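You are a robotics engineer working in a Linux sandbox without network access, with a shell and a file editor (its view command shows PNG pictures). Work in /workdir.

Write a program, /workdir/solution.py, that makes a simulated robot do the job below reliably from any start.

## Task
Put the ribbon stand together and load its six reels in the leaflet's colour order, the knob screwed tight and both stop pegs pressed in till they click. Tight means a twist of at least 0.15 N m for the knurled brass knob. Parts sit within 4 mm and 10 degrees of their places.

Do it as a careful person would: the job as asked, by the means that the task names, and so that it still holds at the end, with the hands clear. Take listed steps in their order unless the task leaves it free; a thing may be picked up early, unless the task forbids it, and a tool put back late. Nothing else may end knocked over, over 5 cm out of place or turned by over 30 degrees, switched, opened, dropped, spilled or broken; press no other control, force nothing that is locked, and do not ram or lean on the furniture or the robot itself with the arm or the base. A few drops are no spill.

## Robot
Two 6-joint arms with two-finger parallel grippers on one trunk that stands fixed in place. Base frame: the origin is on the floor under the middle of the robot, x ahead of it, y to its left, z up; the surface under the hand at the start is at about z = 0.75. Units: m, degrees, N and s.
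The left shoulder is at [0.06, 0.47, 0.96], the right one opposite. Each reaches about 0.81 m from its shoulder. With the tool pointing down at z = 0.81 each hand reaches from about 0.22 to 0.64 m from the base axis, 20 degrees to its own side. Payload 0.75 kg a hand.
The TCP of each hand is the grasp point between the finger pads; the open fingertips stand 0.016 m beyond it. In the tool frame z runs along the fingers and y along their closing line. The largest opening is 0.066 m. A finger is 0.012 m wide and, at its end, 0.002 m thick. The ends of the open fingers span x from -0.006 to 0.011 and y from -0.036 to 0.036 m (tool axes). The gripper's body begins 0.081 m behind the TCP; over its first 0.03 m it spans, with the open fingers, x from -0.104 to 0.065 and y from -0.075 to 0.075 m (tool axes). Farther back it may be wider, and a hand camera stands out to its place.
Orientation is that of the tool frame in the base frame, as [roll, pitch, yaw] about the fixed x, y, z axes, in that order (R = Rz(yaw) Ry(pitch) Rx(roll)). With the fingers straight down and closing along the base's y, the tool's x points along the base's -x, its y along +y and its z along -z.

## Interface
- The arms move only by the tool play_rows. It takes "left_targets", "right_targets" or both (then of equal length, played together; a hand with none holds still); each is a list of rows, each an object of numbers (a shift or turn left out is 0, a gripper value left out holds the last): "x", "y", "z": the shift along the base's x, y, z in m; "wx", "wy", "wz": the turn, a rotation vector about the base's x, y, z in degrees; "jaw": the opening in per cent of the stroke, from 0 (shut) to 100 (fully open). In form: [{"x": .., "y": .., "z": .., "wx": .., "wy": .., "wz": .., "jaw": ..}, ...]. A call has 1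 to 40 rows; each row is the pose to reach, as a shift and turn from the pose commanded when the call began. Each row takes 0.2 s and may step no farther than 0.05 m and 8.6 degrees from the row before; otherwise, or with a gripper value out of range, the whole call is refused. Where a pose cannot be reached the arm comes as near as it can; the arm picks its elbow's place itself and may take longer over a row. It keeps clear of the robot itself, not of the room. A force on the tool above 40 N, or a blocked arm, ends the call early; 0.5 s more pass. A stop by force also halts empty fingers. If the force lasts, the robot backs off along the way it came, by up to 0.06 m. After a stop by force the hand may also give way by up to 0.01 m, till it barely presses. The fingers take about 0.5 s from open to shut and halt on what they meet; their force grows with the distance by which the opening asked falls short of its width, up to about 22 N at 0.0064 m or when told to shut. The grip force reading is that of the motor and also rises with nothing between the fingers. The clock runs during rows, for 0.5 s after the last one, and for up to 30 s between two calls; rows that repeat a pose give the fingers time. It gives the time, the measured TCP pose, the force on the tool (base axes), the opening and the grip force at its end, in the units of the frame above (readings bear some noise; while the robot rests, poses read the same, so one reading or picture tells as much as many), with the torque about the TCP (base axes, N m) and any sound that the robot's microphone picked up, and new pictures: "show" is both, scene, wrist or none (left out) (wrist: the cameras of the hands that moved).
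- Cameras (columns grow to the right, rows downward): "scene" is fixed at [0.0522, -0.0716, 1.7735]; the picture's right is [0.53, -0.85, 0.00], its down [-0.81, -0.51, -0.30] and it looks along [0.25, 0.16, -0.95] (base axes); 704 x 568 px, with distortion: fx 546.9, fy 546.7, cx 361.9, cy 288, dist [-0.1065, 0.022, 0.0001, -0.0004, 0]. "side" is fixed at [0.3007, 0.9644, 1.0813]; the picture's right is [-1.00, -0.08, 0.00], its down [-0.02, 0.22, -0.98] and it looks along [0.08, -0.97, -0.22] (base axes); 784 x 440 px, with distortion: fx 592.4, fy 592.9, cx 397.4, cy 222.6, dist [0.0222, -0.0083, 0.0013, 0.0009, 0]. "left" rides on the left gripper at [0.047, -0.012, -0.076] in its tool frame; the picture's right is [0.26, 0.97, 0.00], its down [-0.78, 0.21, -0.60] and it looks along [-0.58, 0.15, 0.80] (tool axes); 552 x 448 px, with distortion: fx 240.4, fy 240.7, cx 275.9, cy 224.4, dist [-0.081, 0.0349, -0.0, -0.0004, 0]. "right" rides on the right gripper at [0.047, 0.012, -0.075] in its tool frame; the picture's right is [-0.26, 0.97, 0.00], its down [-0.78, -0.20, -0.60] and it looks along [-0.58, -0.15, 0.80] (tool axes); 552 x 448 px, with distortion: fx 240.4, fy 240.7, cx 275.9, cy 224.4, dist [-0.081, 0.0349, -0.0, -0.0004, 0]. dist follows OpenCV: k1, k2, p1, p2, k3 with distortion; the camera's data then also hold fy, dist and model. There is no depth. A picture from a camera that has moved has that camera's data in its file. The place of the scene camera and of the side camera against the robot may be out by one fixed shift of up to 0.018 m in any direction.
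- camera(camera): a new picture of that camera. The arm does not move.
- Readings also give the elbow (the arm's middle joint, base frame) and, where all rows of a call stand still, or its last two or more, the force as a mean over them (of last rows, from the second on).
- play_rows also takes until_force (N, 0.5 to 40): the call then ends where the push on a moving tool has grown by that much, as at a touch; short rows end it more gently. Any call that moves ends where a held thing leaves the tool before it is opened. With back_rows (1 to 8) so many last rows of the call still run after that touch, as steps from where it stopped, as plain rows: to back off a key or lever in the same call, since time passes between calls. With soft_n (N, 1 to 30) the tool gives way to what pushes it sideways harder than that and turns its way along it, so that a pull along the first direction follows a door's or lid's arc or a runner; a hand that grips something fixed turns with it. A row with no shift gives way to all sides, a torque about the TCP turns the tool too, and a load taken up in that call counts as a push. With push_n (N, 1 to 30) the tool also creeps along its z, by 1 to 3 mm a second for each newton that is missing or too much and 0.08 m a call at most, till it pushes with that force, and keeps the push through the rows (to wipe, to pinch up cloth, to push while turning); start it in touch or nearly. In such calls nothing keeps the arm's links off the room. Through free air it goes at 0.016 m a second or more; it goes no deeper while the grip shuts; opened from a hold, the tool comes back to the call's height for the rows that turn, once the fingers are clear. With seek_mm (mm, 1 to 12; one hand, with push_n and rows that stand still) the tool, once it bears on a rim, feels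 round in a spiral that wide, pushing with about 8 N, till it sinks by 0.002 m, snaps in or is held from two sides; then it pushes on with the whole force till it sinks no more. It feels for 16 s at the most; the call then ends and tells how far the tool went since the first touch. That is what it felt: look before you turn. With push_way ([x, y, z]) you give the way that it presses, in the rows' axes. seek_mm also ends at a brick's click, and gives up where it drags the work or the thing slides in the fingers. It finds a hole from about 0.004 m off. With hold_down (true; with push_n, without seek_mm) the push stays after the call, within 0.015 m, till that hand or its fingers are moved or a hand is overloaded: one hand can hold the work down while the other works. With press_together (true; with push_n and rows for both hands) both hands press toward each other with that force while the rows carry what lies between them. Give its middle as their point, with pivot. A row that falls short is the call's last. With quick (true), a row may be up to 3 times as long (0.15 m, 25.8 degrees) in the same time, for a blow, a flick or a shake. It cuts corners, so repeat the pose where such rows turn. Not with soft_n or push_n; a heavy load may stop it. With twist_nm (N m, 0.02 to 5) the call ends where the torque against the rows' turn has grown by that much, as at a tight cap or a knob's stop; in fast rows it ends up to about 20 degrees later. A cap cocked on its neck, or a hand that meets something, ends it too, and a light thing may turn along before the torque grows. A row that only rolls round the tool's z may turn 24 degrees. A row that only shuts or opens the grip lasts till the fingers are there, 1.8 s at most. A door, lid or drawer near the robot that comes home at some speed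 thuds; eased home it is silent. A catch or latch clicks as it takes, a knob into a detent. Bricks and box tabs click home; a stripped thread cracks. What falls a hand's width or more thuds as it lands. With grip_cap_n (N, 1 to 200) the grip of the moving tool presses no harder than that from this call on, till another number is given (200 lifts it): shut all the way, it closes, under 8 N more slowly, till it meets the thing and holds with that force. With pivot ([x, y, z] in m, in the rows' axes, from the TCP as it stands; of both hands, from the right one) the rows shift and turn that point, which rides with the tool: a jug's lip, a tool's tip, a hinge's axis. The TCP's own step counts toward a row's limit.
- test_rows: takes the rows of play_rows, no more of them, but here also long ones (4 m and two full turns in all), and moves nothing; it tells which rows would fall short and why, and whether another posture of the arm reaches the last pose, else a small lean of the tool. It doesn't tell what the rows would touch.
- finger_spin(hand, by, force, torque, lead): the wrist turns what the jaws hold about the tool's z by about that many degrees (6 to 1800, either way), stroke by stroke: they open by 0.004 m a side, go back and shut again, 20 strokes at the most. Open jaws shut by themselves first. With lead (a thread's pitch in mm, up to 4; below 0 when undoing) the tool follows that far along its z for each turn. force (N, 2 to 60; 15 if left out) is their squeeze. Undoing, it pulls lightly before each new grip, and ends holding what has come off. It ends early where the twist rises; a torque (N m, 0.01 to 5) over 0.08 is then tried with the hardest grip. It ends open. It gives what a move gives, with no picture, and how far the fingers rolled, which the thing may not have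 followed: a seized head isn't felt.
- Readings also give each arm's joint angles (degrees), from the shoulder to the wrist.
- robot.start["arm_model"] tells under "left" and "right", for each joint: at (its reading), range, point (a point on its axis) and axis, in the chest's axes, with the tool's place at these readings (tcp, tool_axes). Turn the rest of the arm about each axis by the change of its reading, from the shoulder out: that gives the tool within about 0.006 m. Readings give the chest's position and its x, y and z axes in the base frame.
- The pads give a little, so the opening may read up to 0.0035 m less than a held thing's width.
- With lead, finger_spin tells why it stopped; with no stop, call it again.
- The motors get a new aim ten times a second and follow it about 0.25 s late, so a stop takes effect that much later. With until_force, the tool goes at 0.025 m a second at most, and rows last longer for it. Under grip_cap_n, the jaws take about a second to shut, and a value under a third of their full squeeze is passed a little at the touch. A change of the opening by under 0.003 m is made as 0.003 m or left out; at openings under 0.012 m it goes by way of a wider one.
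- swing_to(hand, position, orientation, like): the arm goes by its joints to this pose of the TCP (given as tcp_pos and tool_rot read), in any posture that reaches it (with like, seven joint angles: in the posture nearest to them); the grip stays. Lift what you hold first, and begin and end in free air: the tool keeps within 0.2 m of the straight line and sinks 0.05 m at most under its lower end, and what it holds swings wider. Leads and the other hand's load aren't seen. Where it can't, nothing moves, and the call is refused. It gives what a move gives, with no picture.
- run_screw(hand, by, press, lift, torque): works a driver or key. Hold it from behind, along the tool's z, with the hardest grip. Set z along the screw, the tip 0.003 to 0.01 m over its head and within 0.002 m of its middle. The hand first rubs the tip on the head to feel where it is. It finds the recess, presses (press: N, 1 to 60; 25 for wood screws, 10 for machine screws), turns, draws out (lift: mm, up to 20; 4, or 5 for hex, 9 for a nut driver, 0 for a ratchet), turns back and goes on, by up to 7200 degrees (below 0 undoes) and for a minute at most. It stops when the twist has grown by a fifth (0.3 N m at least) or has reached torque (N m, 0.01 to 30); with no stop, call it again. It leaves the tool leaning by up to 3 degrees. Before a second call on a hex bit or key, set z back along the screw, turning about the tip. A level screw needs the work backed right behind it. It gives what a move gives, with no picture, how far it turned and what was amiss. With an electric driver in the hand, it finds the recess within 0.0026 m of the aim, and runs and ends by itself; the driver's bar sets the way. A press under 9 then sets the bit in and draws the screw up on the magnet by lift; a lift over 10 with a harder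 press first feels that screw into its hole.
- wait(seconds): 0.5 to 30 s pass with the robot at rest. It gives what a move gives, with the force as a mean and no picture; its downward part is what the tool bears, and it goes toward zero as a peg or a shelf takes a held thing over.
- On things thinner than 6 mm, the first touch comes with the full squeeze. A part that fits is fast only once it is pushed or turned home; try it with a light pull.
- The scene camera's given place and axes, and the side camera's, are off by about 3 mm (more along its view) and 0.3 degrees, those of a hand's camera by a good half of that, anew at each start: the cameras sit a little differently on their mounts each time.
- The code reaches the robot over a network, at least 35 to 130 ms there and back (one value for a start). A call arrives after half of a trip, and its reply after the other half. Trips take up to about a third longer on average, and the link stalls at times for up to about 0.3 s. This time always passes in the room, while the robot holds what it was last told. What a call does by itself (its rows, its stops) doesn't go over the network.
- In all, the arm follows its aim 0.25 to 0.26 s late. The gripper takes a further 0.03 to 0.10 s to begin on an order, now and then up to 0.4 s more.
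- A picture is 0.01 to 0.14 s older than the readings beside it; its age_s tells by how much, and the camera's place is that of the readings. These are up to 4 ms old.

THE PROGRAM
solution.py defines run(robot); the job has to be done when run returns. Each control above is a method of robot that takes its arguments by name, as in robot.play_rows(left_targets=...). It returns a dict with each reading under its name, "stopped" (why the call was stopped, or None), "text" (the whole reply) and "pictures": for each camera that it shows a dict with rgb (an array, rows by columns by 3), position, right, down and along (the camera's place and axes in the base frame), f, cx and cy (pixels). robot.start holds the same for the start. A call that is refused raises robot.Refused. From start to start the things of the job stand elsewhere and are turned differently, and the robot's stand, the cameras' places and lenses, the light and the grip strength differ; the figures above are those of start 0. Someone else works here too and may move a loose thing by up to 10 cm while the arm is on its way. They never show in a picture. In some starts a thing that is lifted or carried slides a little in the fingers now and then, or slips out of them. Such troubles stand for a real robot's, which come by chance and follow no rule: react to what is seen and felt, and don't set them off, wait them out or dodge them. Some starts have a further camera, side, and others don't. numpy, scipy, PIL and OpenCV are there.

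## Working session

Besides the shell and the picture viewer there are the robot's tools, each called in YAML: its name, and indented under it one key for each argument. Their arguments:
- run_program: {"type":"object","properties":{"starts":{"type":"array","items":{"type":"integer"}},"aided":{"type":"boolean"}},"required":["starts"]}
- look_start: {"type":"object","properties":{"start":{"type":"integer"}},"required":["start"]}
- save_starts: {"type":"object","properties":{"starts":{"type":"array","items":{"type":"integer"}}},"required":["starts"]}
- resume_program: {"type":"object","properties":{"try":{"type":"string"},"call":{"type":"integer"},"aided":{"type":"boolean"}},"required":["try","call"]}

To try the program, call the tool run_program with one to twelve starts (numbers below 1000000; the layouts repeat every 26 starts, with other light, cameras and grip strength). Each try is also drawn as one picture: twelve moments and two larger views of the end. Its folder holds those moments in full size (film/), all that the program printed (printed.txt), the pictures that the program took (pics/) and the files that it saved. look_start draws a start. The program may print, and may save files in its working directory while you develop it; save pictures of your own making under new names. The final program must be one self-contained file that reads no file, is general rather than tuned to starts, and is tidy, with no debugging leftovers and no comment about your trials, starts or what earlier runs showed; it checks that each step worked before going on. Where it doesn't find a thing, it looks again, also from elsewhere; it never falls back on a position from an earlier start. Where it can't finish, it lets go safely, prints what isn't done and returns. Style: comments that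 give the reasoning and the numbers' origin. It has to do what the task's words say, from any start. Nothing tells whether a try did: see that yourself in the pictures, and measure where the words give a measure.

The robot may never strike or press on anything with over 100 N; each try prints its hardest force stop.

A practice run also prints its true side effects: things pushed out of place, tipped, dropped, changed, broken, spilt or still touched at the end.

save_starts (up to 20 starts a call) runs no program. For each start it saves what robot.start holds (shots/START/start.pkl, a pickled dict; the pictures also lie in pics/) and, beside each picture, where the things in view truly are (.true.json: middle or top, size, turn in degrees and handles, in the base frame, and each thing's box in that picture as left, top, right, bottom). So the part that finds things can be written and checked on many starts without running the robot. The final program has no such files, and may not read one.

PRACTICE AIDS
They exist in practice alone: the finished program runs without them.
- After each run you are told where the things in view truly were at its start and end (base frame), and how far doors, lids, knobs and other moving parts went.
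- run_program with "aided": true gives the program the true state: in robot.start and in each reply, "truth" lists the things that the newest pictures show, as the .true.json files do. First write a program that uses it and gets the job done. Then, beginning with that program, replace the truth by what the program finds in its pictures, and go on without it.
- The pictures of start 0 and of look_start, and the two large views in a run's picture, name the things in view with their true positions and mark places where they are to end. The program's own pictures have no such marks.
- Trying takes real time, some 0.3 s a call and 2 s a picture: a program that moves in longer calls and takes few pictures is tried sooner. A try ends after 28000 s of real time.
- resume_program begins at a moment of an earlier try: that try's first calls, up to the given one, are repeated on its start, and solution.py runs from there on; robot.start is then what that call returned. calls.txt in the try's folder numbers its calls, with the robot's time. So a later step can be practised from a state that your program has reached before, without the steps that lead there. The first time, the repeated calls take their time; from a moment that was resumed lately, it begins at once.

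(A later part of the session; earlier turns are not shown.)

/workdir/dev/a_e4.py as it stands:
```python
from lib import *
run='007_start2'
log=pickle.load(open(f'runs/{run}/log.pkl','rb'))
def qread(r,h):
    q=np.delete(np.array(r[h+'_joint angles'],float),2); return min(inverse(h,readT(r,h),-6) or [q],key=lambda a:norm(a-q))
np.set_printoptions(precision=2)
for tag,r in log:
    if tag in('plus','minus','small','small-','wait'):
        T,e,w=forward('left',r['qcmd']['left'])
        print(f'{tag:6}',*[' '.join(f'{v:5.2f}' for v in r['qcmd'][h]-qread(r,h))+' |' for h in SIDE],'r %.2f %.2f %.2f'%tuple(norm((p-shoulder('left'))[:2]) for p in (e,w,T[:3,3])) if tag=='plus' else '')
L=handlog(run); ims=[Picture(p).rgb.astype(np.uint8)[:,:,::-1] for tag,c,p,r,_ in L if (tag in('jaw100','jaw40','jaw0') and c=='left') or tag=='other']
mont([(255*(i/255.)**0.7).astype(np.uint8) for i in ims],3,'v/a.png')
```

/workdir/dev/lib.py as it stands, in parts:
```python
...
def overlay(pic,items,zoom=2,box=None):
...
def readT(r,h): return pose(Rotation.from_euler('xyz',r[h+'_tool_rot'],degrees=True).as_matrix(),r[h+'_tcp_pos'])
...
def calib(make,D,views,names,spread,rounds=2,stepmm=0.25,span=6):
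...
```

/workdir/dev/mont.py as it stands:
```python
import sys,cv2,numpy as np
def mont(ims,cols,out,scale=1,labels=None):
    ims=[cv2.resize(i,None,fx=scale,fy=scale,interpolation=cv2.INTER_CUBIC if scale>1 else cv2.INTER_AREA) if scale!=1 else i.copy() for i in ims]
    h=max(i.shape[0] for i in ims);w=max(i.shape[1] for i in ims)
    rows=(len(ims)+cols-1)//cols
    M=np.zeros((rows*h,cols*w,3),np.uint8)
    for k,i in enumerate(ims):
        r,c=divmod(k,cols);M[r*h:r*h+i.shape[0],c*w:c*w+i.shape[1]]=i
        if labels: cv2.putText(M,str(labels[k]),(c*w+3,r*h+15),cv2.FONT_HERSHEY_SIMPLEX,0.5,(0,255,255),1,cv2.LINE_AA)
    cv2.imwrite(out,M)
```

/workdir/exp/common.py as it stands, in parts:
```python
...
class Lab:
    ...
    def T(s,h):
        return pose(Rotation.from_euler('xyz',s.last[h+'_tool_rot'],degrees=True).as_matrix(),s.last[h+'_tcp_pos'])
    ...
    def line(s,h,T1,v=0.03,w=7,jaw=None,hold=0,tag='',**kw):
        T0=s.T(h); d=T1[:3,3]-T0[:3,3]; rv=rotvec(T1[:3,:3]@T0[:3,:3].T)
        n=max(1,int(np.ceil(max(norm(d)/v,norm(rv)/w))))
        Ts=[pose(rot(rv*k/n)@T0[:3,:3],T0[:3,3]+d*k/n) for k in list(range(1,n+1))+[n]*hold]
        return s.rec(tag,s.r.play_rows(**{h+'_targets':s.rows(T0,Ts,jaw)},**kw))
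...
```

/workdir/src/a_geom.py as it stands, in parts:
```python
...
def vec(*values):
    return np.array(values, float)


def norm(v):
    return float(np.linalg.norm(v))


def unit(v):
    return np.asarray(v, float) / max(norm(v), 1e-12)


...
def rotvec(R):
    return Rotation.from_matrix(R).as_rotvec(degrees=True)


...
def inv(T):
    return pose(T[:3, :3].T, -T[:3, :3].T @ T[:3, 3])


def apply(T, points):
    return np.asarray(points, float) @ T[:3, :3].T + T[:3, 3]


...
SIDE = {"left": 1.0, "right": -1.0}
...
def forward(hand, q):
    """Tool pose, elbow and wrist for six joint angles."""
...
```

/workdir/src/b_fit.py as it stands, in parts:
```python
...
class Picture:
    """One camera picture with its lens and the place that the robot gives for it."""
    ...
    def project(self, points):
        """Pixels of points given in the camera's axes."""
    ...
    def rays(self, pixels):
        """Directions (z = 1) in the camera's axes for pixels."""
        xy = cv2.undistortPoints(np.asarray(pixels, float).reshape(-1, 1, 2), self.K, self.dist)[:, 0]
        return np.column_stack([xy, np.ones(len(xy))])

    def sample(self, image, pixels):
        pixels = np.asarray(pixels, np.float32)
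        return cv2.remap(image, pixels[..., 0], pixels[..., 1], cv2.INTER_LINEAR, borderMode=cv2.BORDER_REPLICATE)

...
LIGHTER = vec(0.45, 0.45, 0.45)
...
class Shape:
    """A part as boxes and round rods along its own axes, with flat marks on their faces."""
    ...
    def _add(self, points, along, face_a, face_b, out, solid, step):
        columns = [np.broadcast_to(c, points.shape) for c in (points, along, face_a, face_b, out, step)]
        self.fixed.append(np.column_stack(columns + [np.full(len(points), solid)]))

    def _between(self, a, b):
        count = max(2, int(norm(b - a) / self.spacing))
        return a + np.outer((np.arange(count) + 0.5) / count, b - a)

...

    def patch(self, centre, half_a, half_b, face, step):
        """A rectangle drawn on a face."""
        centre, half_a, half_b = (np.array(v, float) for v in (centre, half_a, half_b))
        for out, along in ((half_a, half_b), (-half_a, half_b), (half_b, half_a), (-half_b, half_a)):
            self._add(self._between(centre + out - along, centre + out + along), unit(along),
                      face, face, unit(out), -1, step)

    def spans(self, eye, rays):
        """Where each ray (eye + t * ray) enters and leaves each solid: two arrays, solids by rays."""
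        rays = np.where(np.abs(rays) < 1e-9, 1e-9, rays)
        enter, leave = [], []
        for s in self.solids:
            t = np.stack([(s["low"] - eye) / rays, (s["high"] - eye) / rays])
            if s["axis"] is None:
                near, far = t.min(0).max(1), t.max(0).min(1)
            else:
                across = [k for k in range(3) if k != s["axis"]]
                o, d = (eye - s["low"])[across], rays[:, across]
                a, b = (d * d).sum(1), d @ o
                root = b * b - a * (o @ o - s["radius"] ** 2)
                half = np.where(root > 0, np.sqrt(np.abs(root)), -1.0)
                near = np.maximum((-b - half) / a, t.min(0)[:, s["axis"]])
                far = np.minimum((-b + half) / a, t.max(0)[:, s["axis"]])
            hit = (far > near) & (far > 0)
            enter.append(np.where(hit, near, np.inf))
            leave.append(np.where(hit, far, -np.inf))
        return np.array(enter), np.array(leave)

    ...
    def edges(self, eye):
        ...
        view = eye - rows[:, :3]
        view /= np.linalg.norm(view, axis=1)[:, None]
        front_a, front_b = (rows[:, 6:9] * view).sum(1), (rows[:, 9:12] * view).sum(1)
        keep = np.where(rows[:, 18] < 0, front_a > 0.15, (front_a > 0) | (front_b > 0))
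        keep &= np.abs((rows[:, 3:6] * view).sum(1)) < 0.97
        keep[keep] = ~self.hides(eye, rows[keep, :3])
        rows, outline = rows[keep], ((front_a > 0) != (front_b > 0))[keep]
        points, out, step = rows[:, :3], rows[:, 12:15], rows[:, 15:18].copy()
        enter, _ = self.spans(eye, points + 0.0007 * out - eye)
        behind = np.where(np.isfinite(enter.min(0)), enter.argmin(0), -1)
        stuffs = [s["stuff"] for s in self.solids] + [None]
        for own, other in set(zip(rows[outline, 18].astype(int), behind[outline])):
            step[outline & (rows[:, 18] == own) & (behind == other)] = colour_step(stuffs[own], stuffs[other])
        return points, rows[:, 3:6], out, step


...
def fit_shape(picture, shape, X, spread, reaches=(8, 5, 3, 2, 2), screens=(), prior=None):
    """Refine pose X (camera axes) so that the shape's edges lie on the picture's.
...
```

View /workdir/v/a.png

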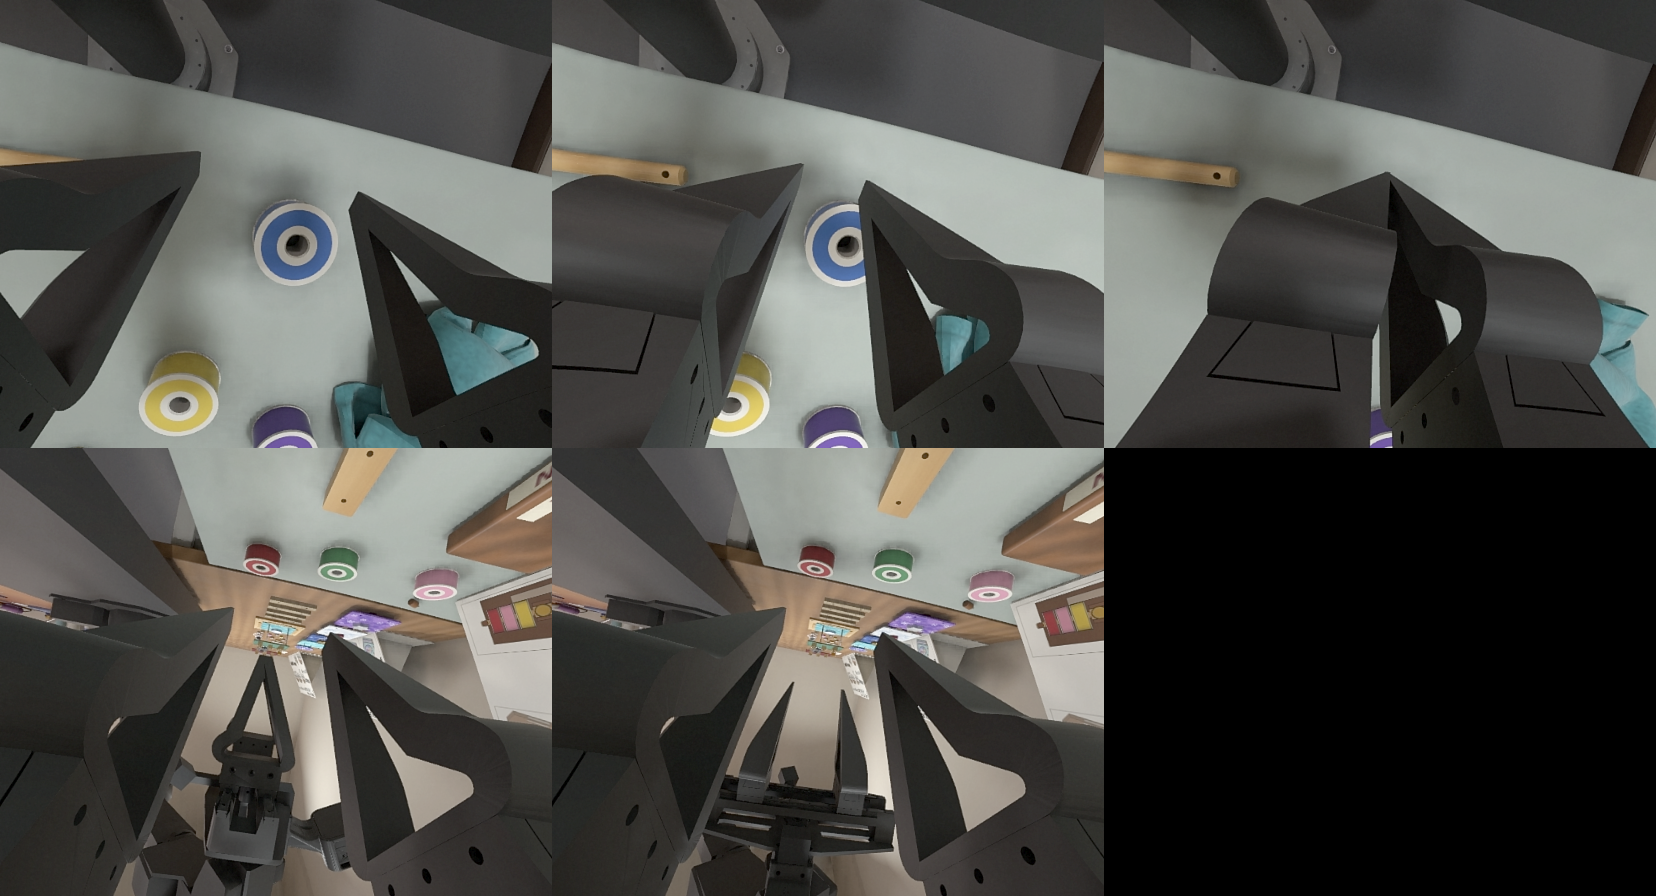

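```bash
cd /workdir; cat >> dev/a_e4.py <<'E'
print('----')
for h in SIDE:
  for t in ('small','small-'):
    R=[r for tag,r in log if tag==t]; e=np.mean([r['qcmd'][h]-qread(r,h) for r in R],0)
    d=np.array([(readT(r,h)[:3,3]-forward(h,r['qcmd'][h]-e)[0][:3,3])*1000 for r in R]); print(h,t,d.std(0),'steps',np.linalg.norm(np.diff([readT(r,h)[:3,3] for r in R],axis=0),axis=1)*1000)
    print(np.array([r[h+'_joint angles'] for r in R]).T[[0,1,3,5]])
ims=[]
for tag,c,p,r,_ in L:
    if tag in('jaw100','jaw70','jaw40') and c=='left':
        P=Picture(p); im=(255*(P.rgb[:,:,::-1]/255.)**0.6).astype(np.uint8); ims.append(im)
        print(tag,(inv(readT(r,c))@P.place)[:3,3],r['left_grip_width'])
E
python3 dev/a_e4.py | sed -n '/----/,$p'
```

```text
----
left small [0.29 0.26 0.39] steps [2.17 2.24 1.54 3.41 1.58 2.22 1.46 2.55 2.43 2.   1.36 2.28 2.04]
[[30.1 30.2 30.4 30.4 30.7 30.8 31.  31.1 31.2 31.5 31.5 31.7 31.8 32.1]
 [25.3 25.6 25.7 25.7 25.9 26.2 26.2 26.3 26.7 26.7 27.  27.1 27.4 27.4]
 [70.7 70.3 70.2 70.2 70.1 69.7 69.7 69.6 69.3 69.3 68.9 68.8 68.4 68.4]
 [69.9 70.3 70.3 70.3 70.4 70.9 71.  71.  71.4 71.4 71.8 71.8 72.2 72.2]]
left small- [0.18 0.48 0.37] steps [1.26 1.93 2.54 2.82 1.49 1.3  2.61 2.65 1.45 1.22]
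[[27.9 27.8 27.6 27.4 27.4 27.2 27.1 26.8 26.8 26.7 26.7]
 [25.5 25.4 25.4 25.1 24.9 24.9 24.8 24.8 24.3 24.3 24.1]
 [72.2 72.4 72.4 72.7 72.8 72.9 72.9 72.9 73.4 73.4 73.5]
 [68.2 67.9 67.9 67.7 67.5 67.5 67.4 67.4 66.9 66.9 66.7]]
right small [0.33 0.5  0.49] steps [2.97 1.02 2.83 1.49 1.61 2.4  2.05 3.54 0.65 3.08 1.66 2.13 2.17]
[[30.1 30.2 30.3 30.6 30.6 30.8 30.9 31.1 31.3 31.3 31.6 31.8 31.8 31.9]
 [25.4 25.5 25.5 25.9 25.9 25.9 26.5 26.6 26.6 26.7 27.1 27.1 27.1 27.4]
 [70.8 70.7 70.6 70.2 70.2 70.2 69.6 69.5 69.5 69.5 68.9 68.8 68.8 68.6]
 [70.  70.1 70.1 70.5 70.5 70.5 71.1 71.1 71.2 71.2 71.7 71.8 71.8 72.1]]
right small- [0.41 0.37 0.51] steps [1.71 2.47 1.58 1.66 2.02 2.47 1.99 2.98 1.42 1.59]
[[28.  27.9 27.8 27.6 27.5 27.3 27.2 27.  26.8 26.8 26.6]
 [25.6 25.2 25.2 25.2 25.  24.8 24.8 24.7 24.1 24.1 24.1]
 [71.9 72.4 72.5 72.5 72.7 72.8 72.9 72.9 73.5 73.5 73.6]
 [68.5 67.9 67.8 67.8 67.3 67.3 67.3 67.3 66.8 66.8 66.8]]
jaw100 [ 0.05 -0.01 -0.08] 0.066
jaw70 [ 0.05 -0.01 -0.08] 0.046
jaw40 [ 0.05 -0.01 -0.08] 0.026
```

```bash
cd /workdir; cat > dev/t_f2.py <<'E'
from lib import *
acc={}
X,Z=np.meshgrid(np.arange(-0.035,0.035,0.0001),np.arange(-0.06,0.025,0.0001))
for h in SIDE:
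  Ms=[]
  for k in range(26):
    s=pickle.load(open(f'shots/{k}/start.pkl','rb')); P=Picture(s['pictures'][h]); M=inv(readT(s,h))@P.place; Ms.append(np.r_[M[:3,3]*1000,rotvec(M[:3,:3])])
    for sg in (-1,1):
        px=P.project(apply(inv(M),np.stack([X,X*0+sg*0.033,Z],-1)))
        acc.setdefault((h,sg),[]).append(P.sample(P.rgb.max(2),px))
  print(h,np.mean(Ms,0),np.std(Ms,0))
ims=[]
for k in (('left',1),('left',-1)):
    a=np.median(acc[k]+acc[('right',-k[1])],0); im=cv2.cvtColor((255*np.clip(a/140,0,1)**0.7).astype(np.uint8),cv2.COLOR_GRAY2BGR)
    for v in range(-30,31,10): cv2.line(im,(350+v*10,0),(350+v*10,850),(0,200,0) if v else (0,0,255),1)
    for v in range(-50,21,10): cv2.line(im,(0,600+v*10),(700,600+v*10),(0,200,0) if v else (0,0,255),1)
    ims.append(im)
mont(ims,2,'v/a.png')
E
python3 dev/t_f2.py
```

```text
left [ 47.2139 -12.5067 -75.392  -31.1671 -23.969   72.4151] [0.6546 0.6348 0.1386 0.0639 0.0551 0.0606]
right [ 47.2353  12.6042 -75.1097 -25.6784 -33.3666 100.7713] [1.1697 1.1669 0.1528 0.0674 0.0551 0.0649]
```

View /workdir/v/a.png

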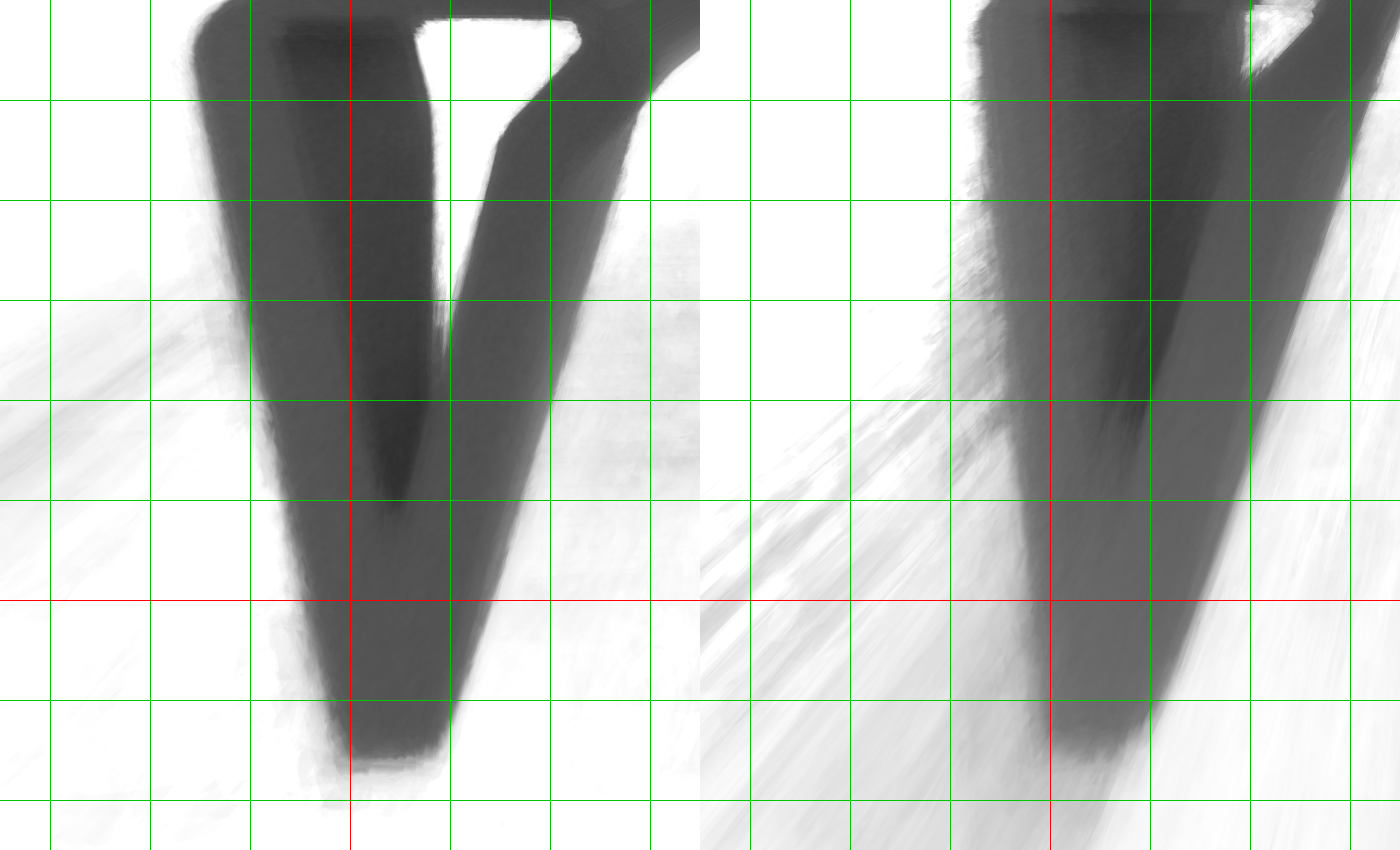

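```bash
cd /workdir; python3 - <<'E'
import re
s=open('src/b_fit.py').read()
s=s.replace('''    def patch(self, centre, half_a, half_b, face, step):
        """A rectangle drawn on a face."""
        centre, half_a, half_b = (np.array(v, float) for v in (centre, half_a, half_b))
        for out, along in ((half_a, half_b), (-half_a, half_b), (half_b, half_a), (-half_b, half_a)):
            self._add(self._between(centre + out - along, centre + out + along), unit(along),
                      face, face, unit(out), -1, step)
''','''    def line(self, a, b, face, out, step):
        """A straight edge drawn on a face; `step` is the change of colour going toward `out`."""
        self._add(self._between(a, b), unit(b - a), face, face, unit(out), -1, step)

    def patch(self, centre, half_a, half_b, face, step):
        """A rectangle drawn on a face."""
        centre, half_a, half_b = (np.array(v, float) for v in (centre, half_a, half_b))
        for out, along in ((half_a, half_b), (-half_a, half_b), (half_b, half_a), (-half_b, half_a)):
            self.line(centre + out - along, centre + out + along, face, out, step)
''')
s=s.replace('''        enter, leave = [], []
        for s in self.solids:''','''        enter, leave = [np.full(len(rays), np.inf)], [np.full(len(rays), -np.inf)]
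        for s in self.solids:''')
s=s.replace('''        """Where each ray (eye + t * ray) enters and leaves each solid: two arrays, solids by rays."""''','''        """Where each ray (eye + t * ray) enters and leaves each solid; row 0 stands for no solid."""''')
s=s.replace('''        enter, _ = self.spans(eye, points + 0.0007 * out - eye)
        behind = np.where(np.isfinite(enter.min(0)), enter.argmin(0), -1)
''','''        behind = self.spans(eye, points + 0.0007 * out - eye)[0].argmin(0) - 1
''')
open('src/b_fit.py','w').write(s)
E
cat > dev/c_fing.py <<'E'
from lib import *
def fing(d,w=0.066):
    s=Shape(0.001)
    for sg in (-1,1):
        y=lambda v:sg*(w/2+v); face=vec(0.5,-0.4*sg,-0.7)
        a=vec(d['xa'],y(d['y0']),d['zt']);b=vec(d['xb'],y(d['y0']),d['zt'])
        c=vec(d['xc'],y(d['yc']),-0.030); e=vec(d['xe'],y(d['ye']),-0.015)
        s.line(a+0.05*(c-a),c,face,vec(-1,-sg,0),LIGHTER)
        s.line(a+0.1*(b-a),a+0.9*(b-a),face,vec(0,0,1),LIGHTER)
        b2=b+vec(0,sg*d['yb'],0)
        s.line(b2+0.08*(e-b2),e,face,vec(1,0,0),LIGHTER)
    return s
D=dict(xa=-0.0005,xb=0.009,zt=0.0155,y0=0.0,xc=-0.016,yc=0.0041,xe=0.0165,ye=0.012,yb=0.001)
V=[]
for h in SIDE:
  for k in range(26):
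    s=pickle.load(open(f'shots/{k}/start.pkl','rb')); P=Picture(s['pictures'][h]); V.append((P,inv(inv(readT(s,h))@P.place)))
sp=vec(.05,.05,.05,.002,.002,.002)
def fits(D,R=(6,4,3,2,2)):
    S=fing(D); return [fit_shape(P,S,X,sp,R) for P,X in V]
for it in range(3):
    F=fits(D); d=np.array([(inv(X)@f.X)[:3,3] for (P,X),f in zip(V,F)])*1000; m=np.median(d,0)/1000
    print('shift',d.mean(0),d.std(0),'share',np.mean([f.share for f in F]),np.min([f.share for f in F]))
    for k in ('xa','xb','xc','xe'): D[k]+=m[0]
    D['zt']+=m[2]
    F=fits(D); views=[(P,f.X) for (P,_),f in zip(V,F)][it::3]
    calib(fing,D,views,['xe','ye','yc','xc','xb','yb','y0'],sp,rounds=1,stepmm=0.4/(it+1),span=3)
F=fits(D); d=np.array([(inv(X)@f.X)[:3,3] for (P,X),f in zip(V,F)])*1000
print(d[:26].mean(0),d[:26].std(0),d[26:].mean(0),d[26:].std(0)); print(np.array([f.share for f in F]).round(2))
c=np.array([inv(f.X)[:3,3] for f in F])*1000; print(c[:26].mean(0),c[:26].std(0),c[26:].mean(0),c[26:].std(0)); print(np.sqrt(np.diag(F[0].covariance))[3:]*1000)
mont([overlay(V[i][0],[(fing(D),F[i].X)],3,'auto') for i in (2,31)],2,'v/a.png')
E
python3 dev/c_fing.py
```

```text
shift [-0.0909 -0.0479 -0.012 ] [1.0035 0.9621 3.0929] share 0.8557097242581979 0.40514236568279965
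{'xa': np.float64(-0.49), 'xb': 9.41, 'zt': np.float64(16.22), 'y0': 0.0, 'xc': -16.39, 'yc': 4.1, 'xe': 16.51, 'ye': 11.6, 'yb': 0.6}
shift [ 0.0357 -0.0424 -0.7644] [1.0011 0.9556 3.1292] share 0.8810330601292196 0.4008228108514332
{'xa': np.float64(-0.42), 'xb': 9.48, 'zt': np.float64(16.07), 'y0': 0.0, 'xc': -16.52, 'yc': 4.1, 'xe': 16.38, 'ye': 11.6, 'yb': 1.0}
shift [ 0.056  -0.0435 -0.7211] [1.0173 0.9524 3.0965] share 0.8788821080025162 0.3644925211375271
{'xa': np.float64(-0.32), 'xb': 9.44, 'zt': np.float64(15.97), 'y0': 0.0, 'xc': -16.42, 'yc': 4.1, 'xe': 16.48, 'ye': 11.2, 'yb': 0.87}
[-0.3608 -0.3386  0.2675] [0.782  0.921  1.9997] [ 0.3774  0.2517 -1.2507] [1.0662 0.8868 3.8065]
[0.99 0.94 0.99 0.45 0.98 1.   0.99 0.98 0.68 0.99 1.   0.77 0.99 0.97 0.63 0.98 0.81 1.   0.88 0.67 0.99 0.96 1.   1.   1.   0.99 0.97 0.98 1.   0.78 0.97 0.96 0.68 0.4  0.97 0.57 0.75 0.97 0.79
 0.97 0.89 0.91 0.94 0.77 0.99 0.78 0.94 0.59 0.97 0.61 0.97 0.99]
[ 47.5412 -12.1869 -75.6776] [0.9506 1.0932 2.0191] [ 46.8311  12.3508 -73.8764] [1.5047 1.2847 3.7991]
[0.0371 0.0319 0.1145]
```

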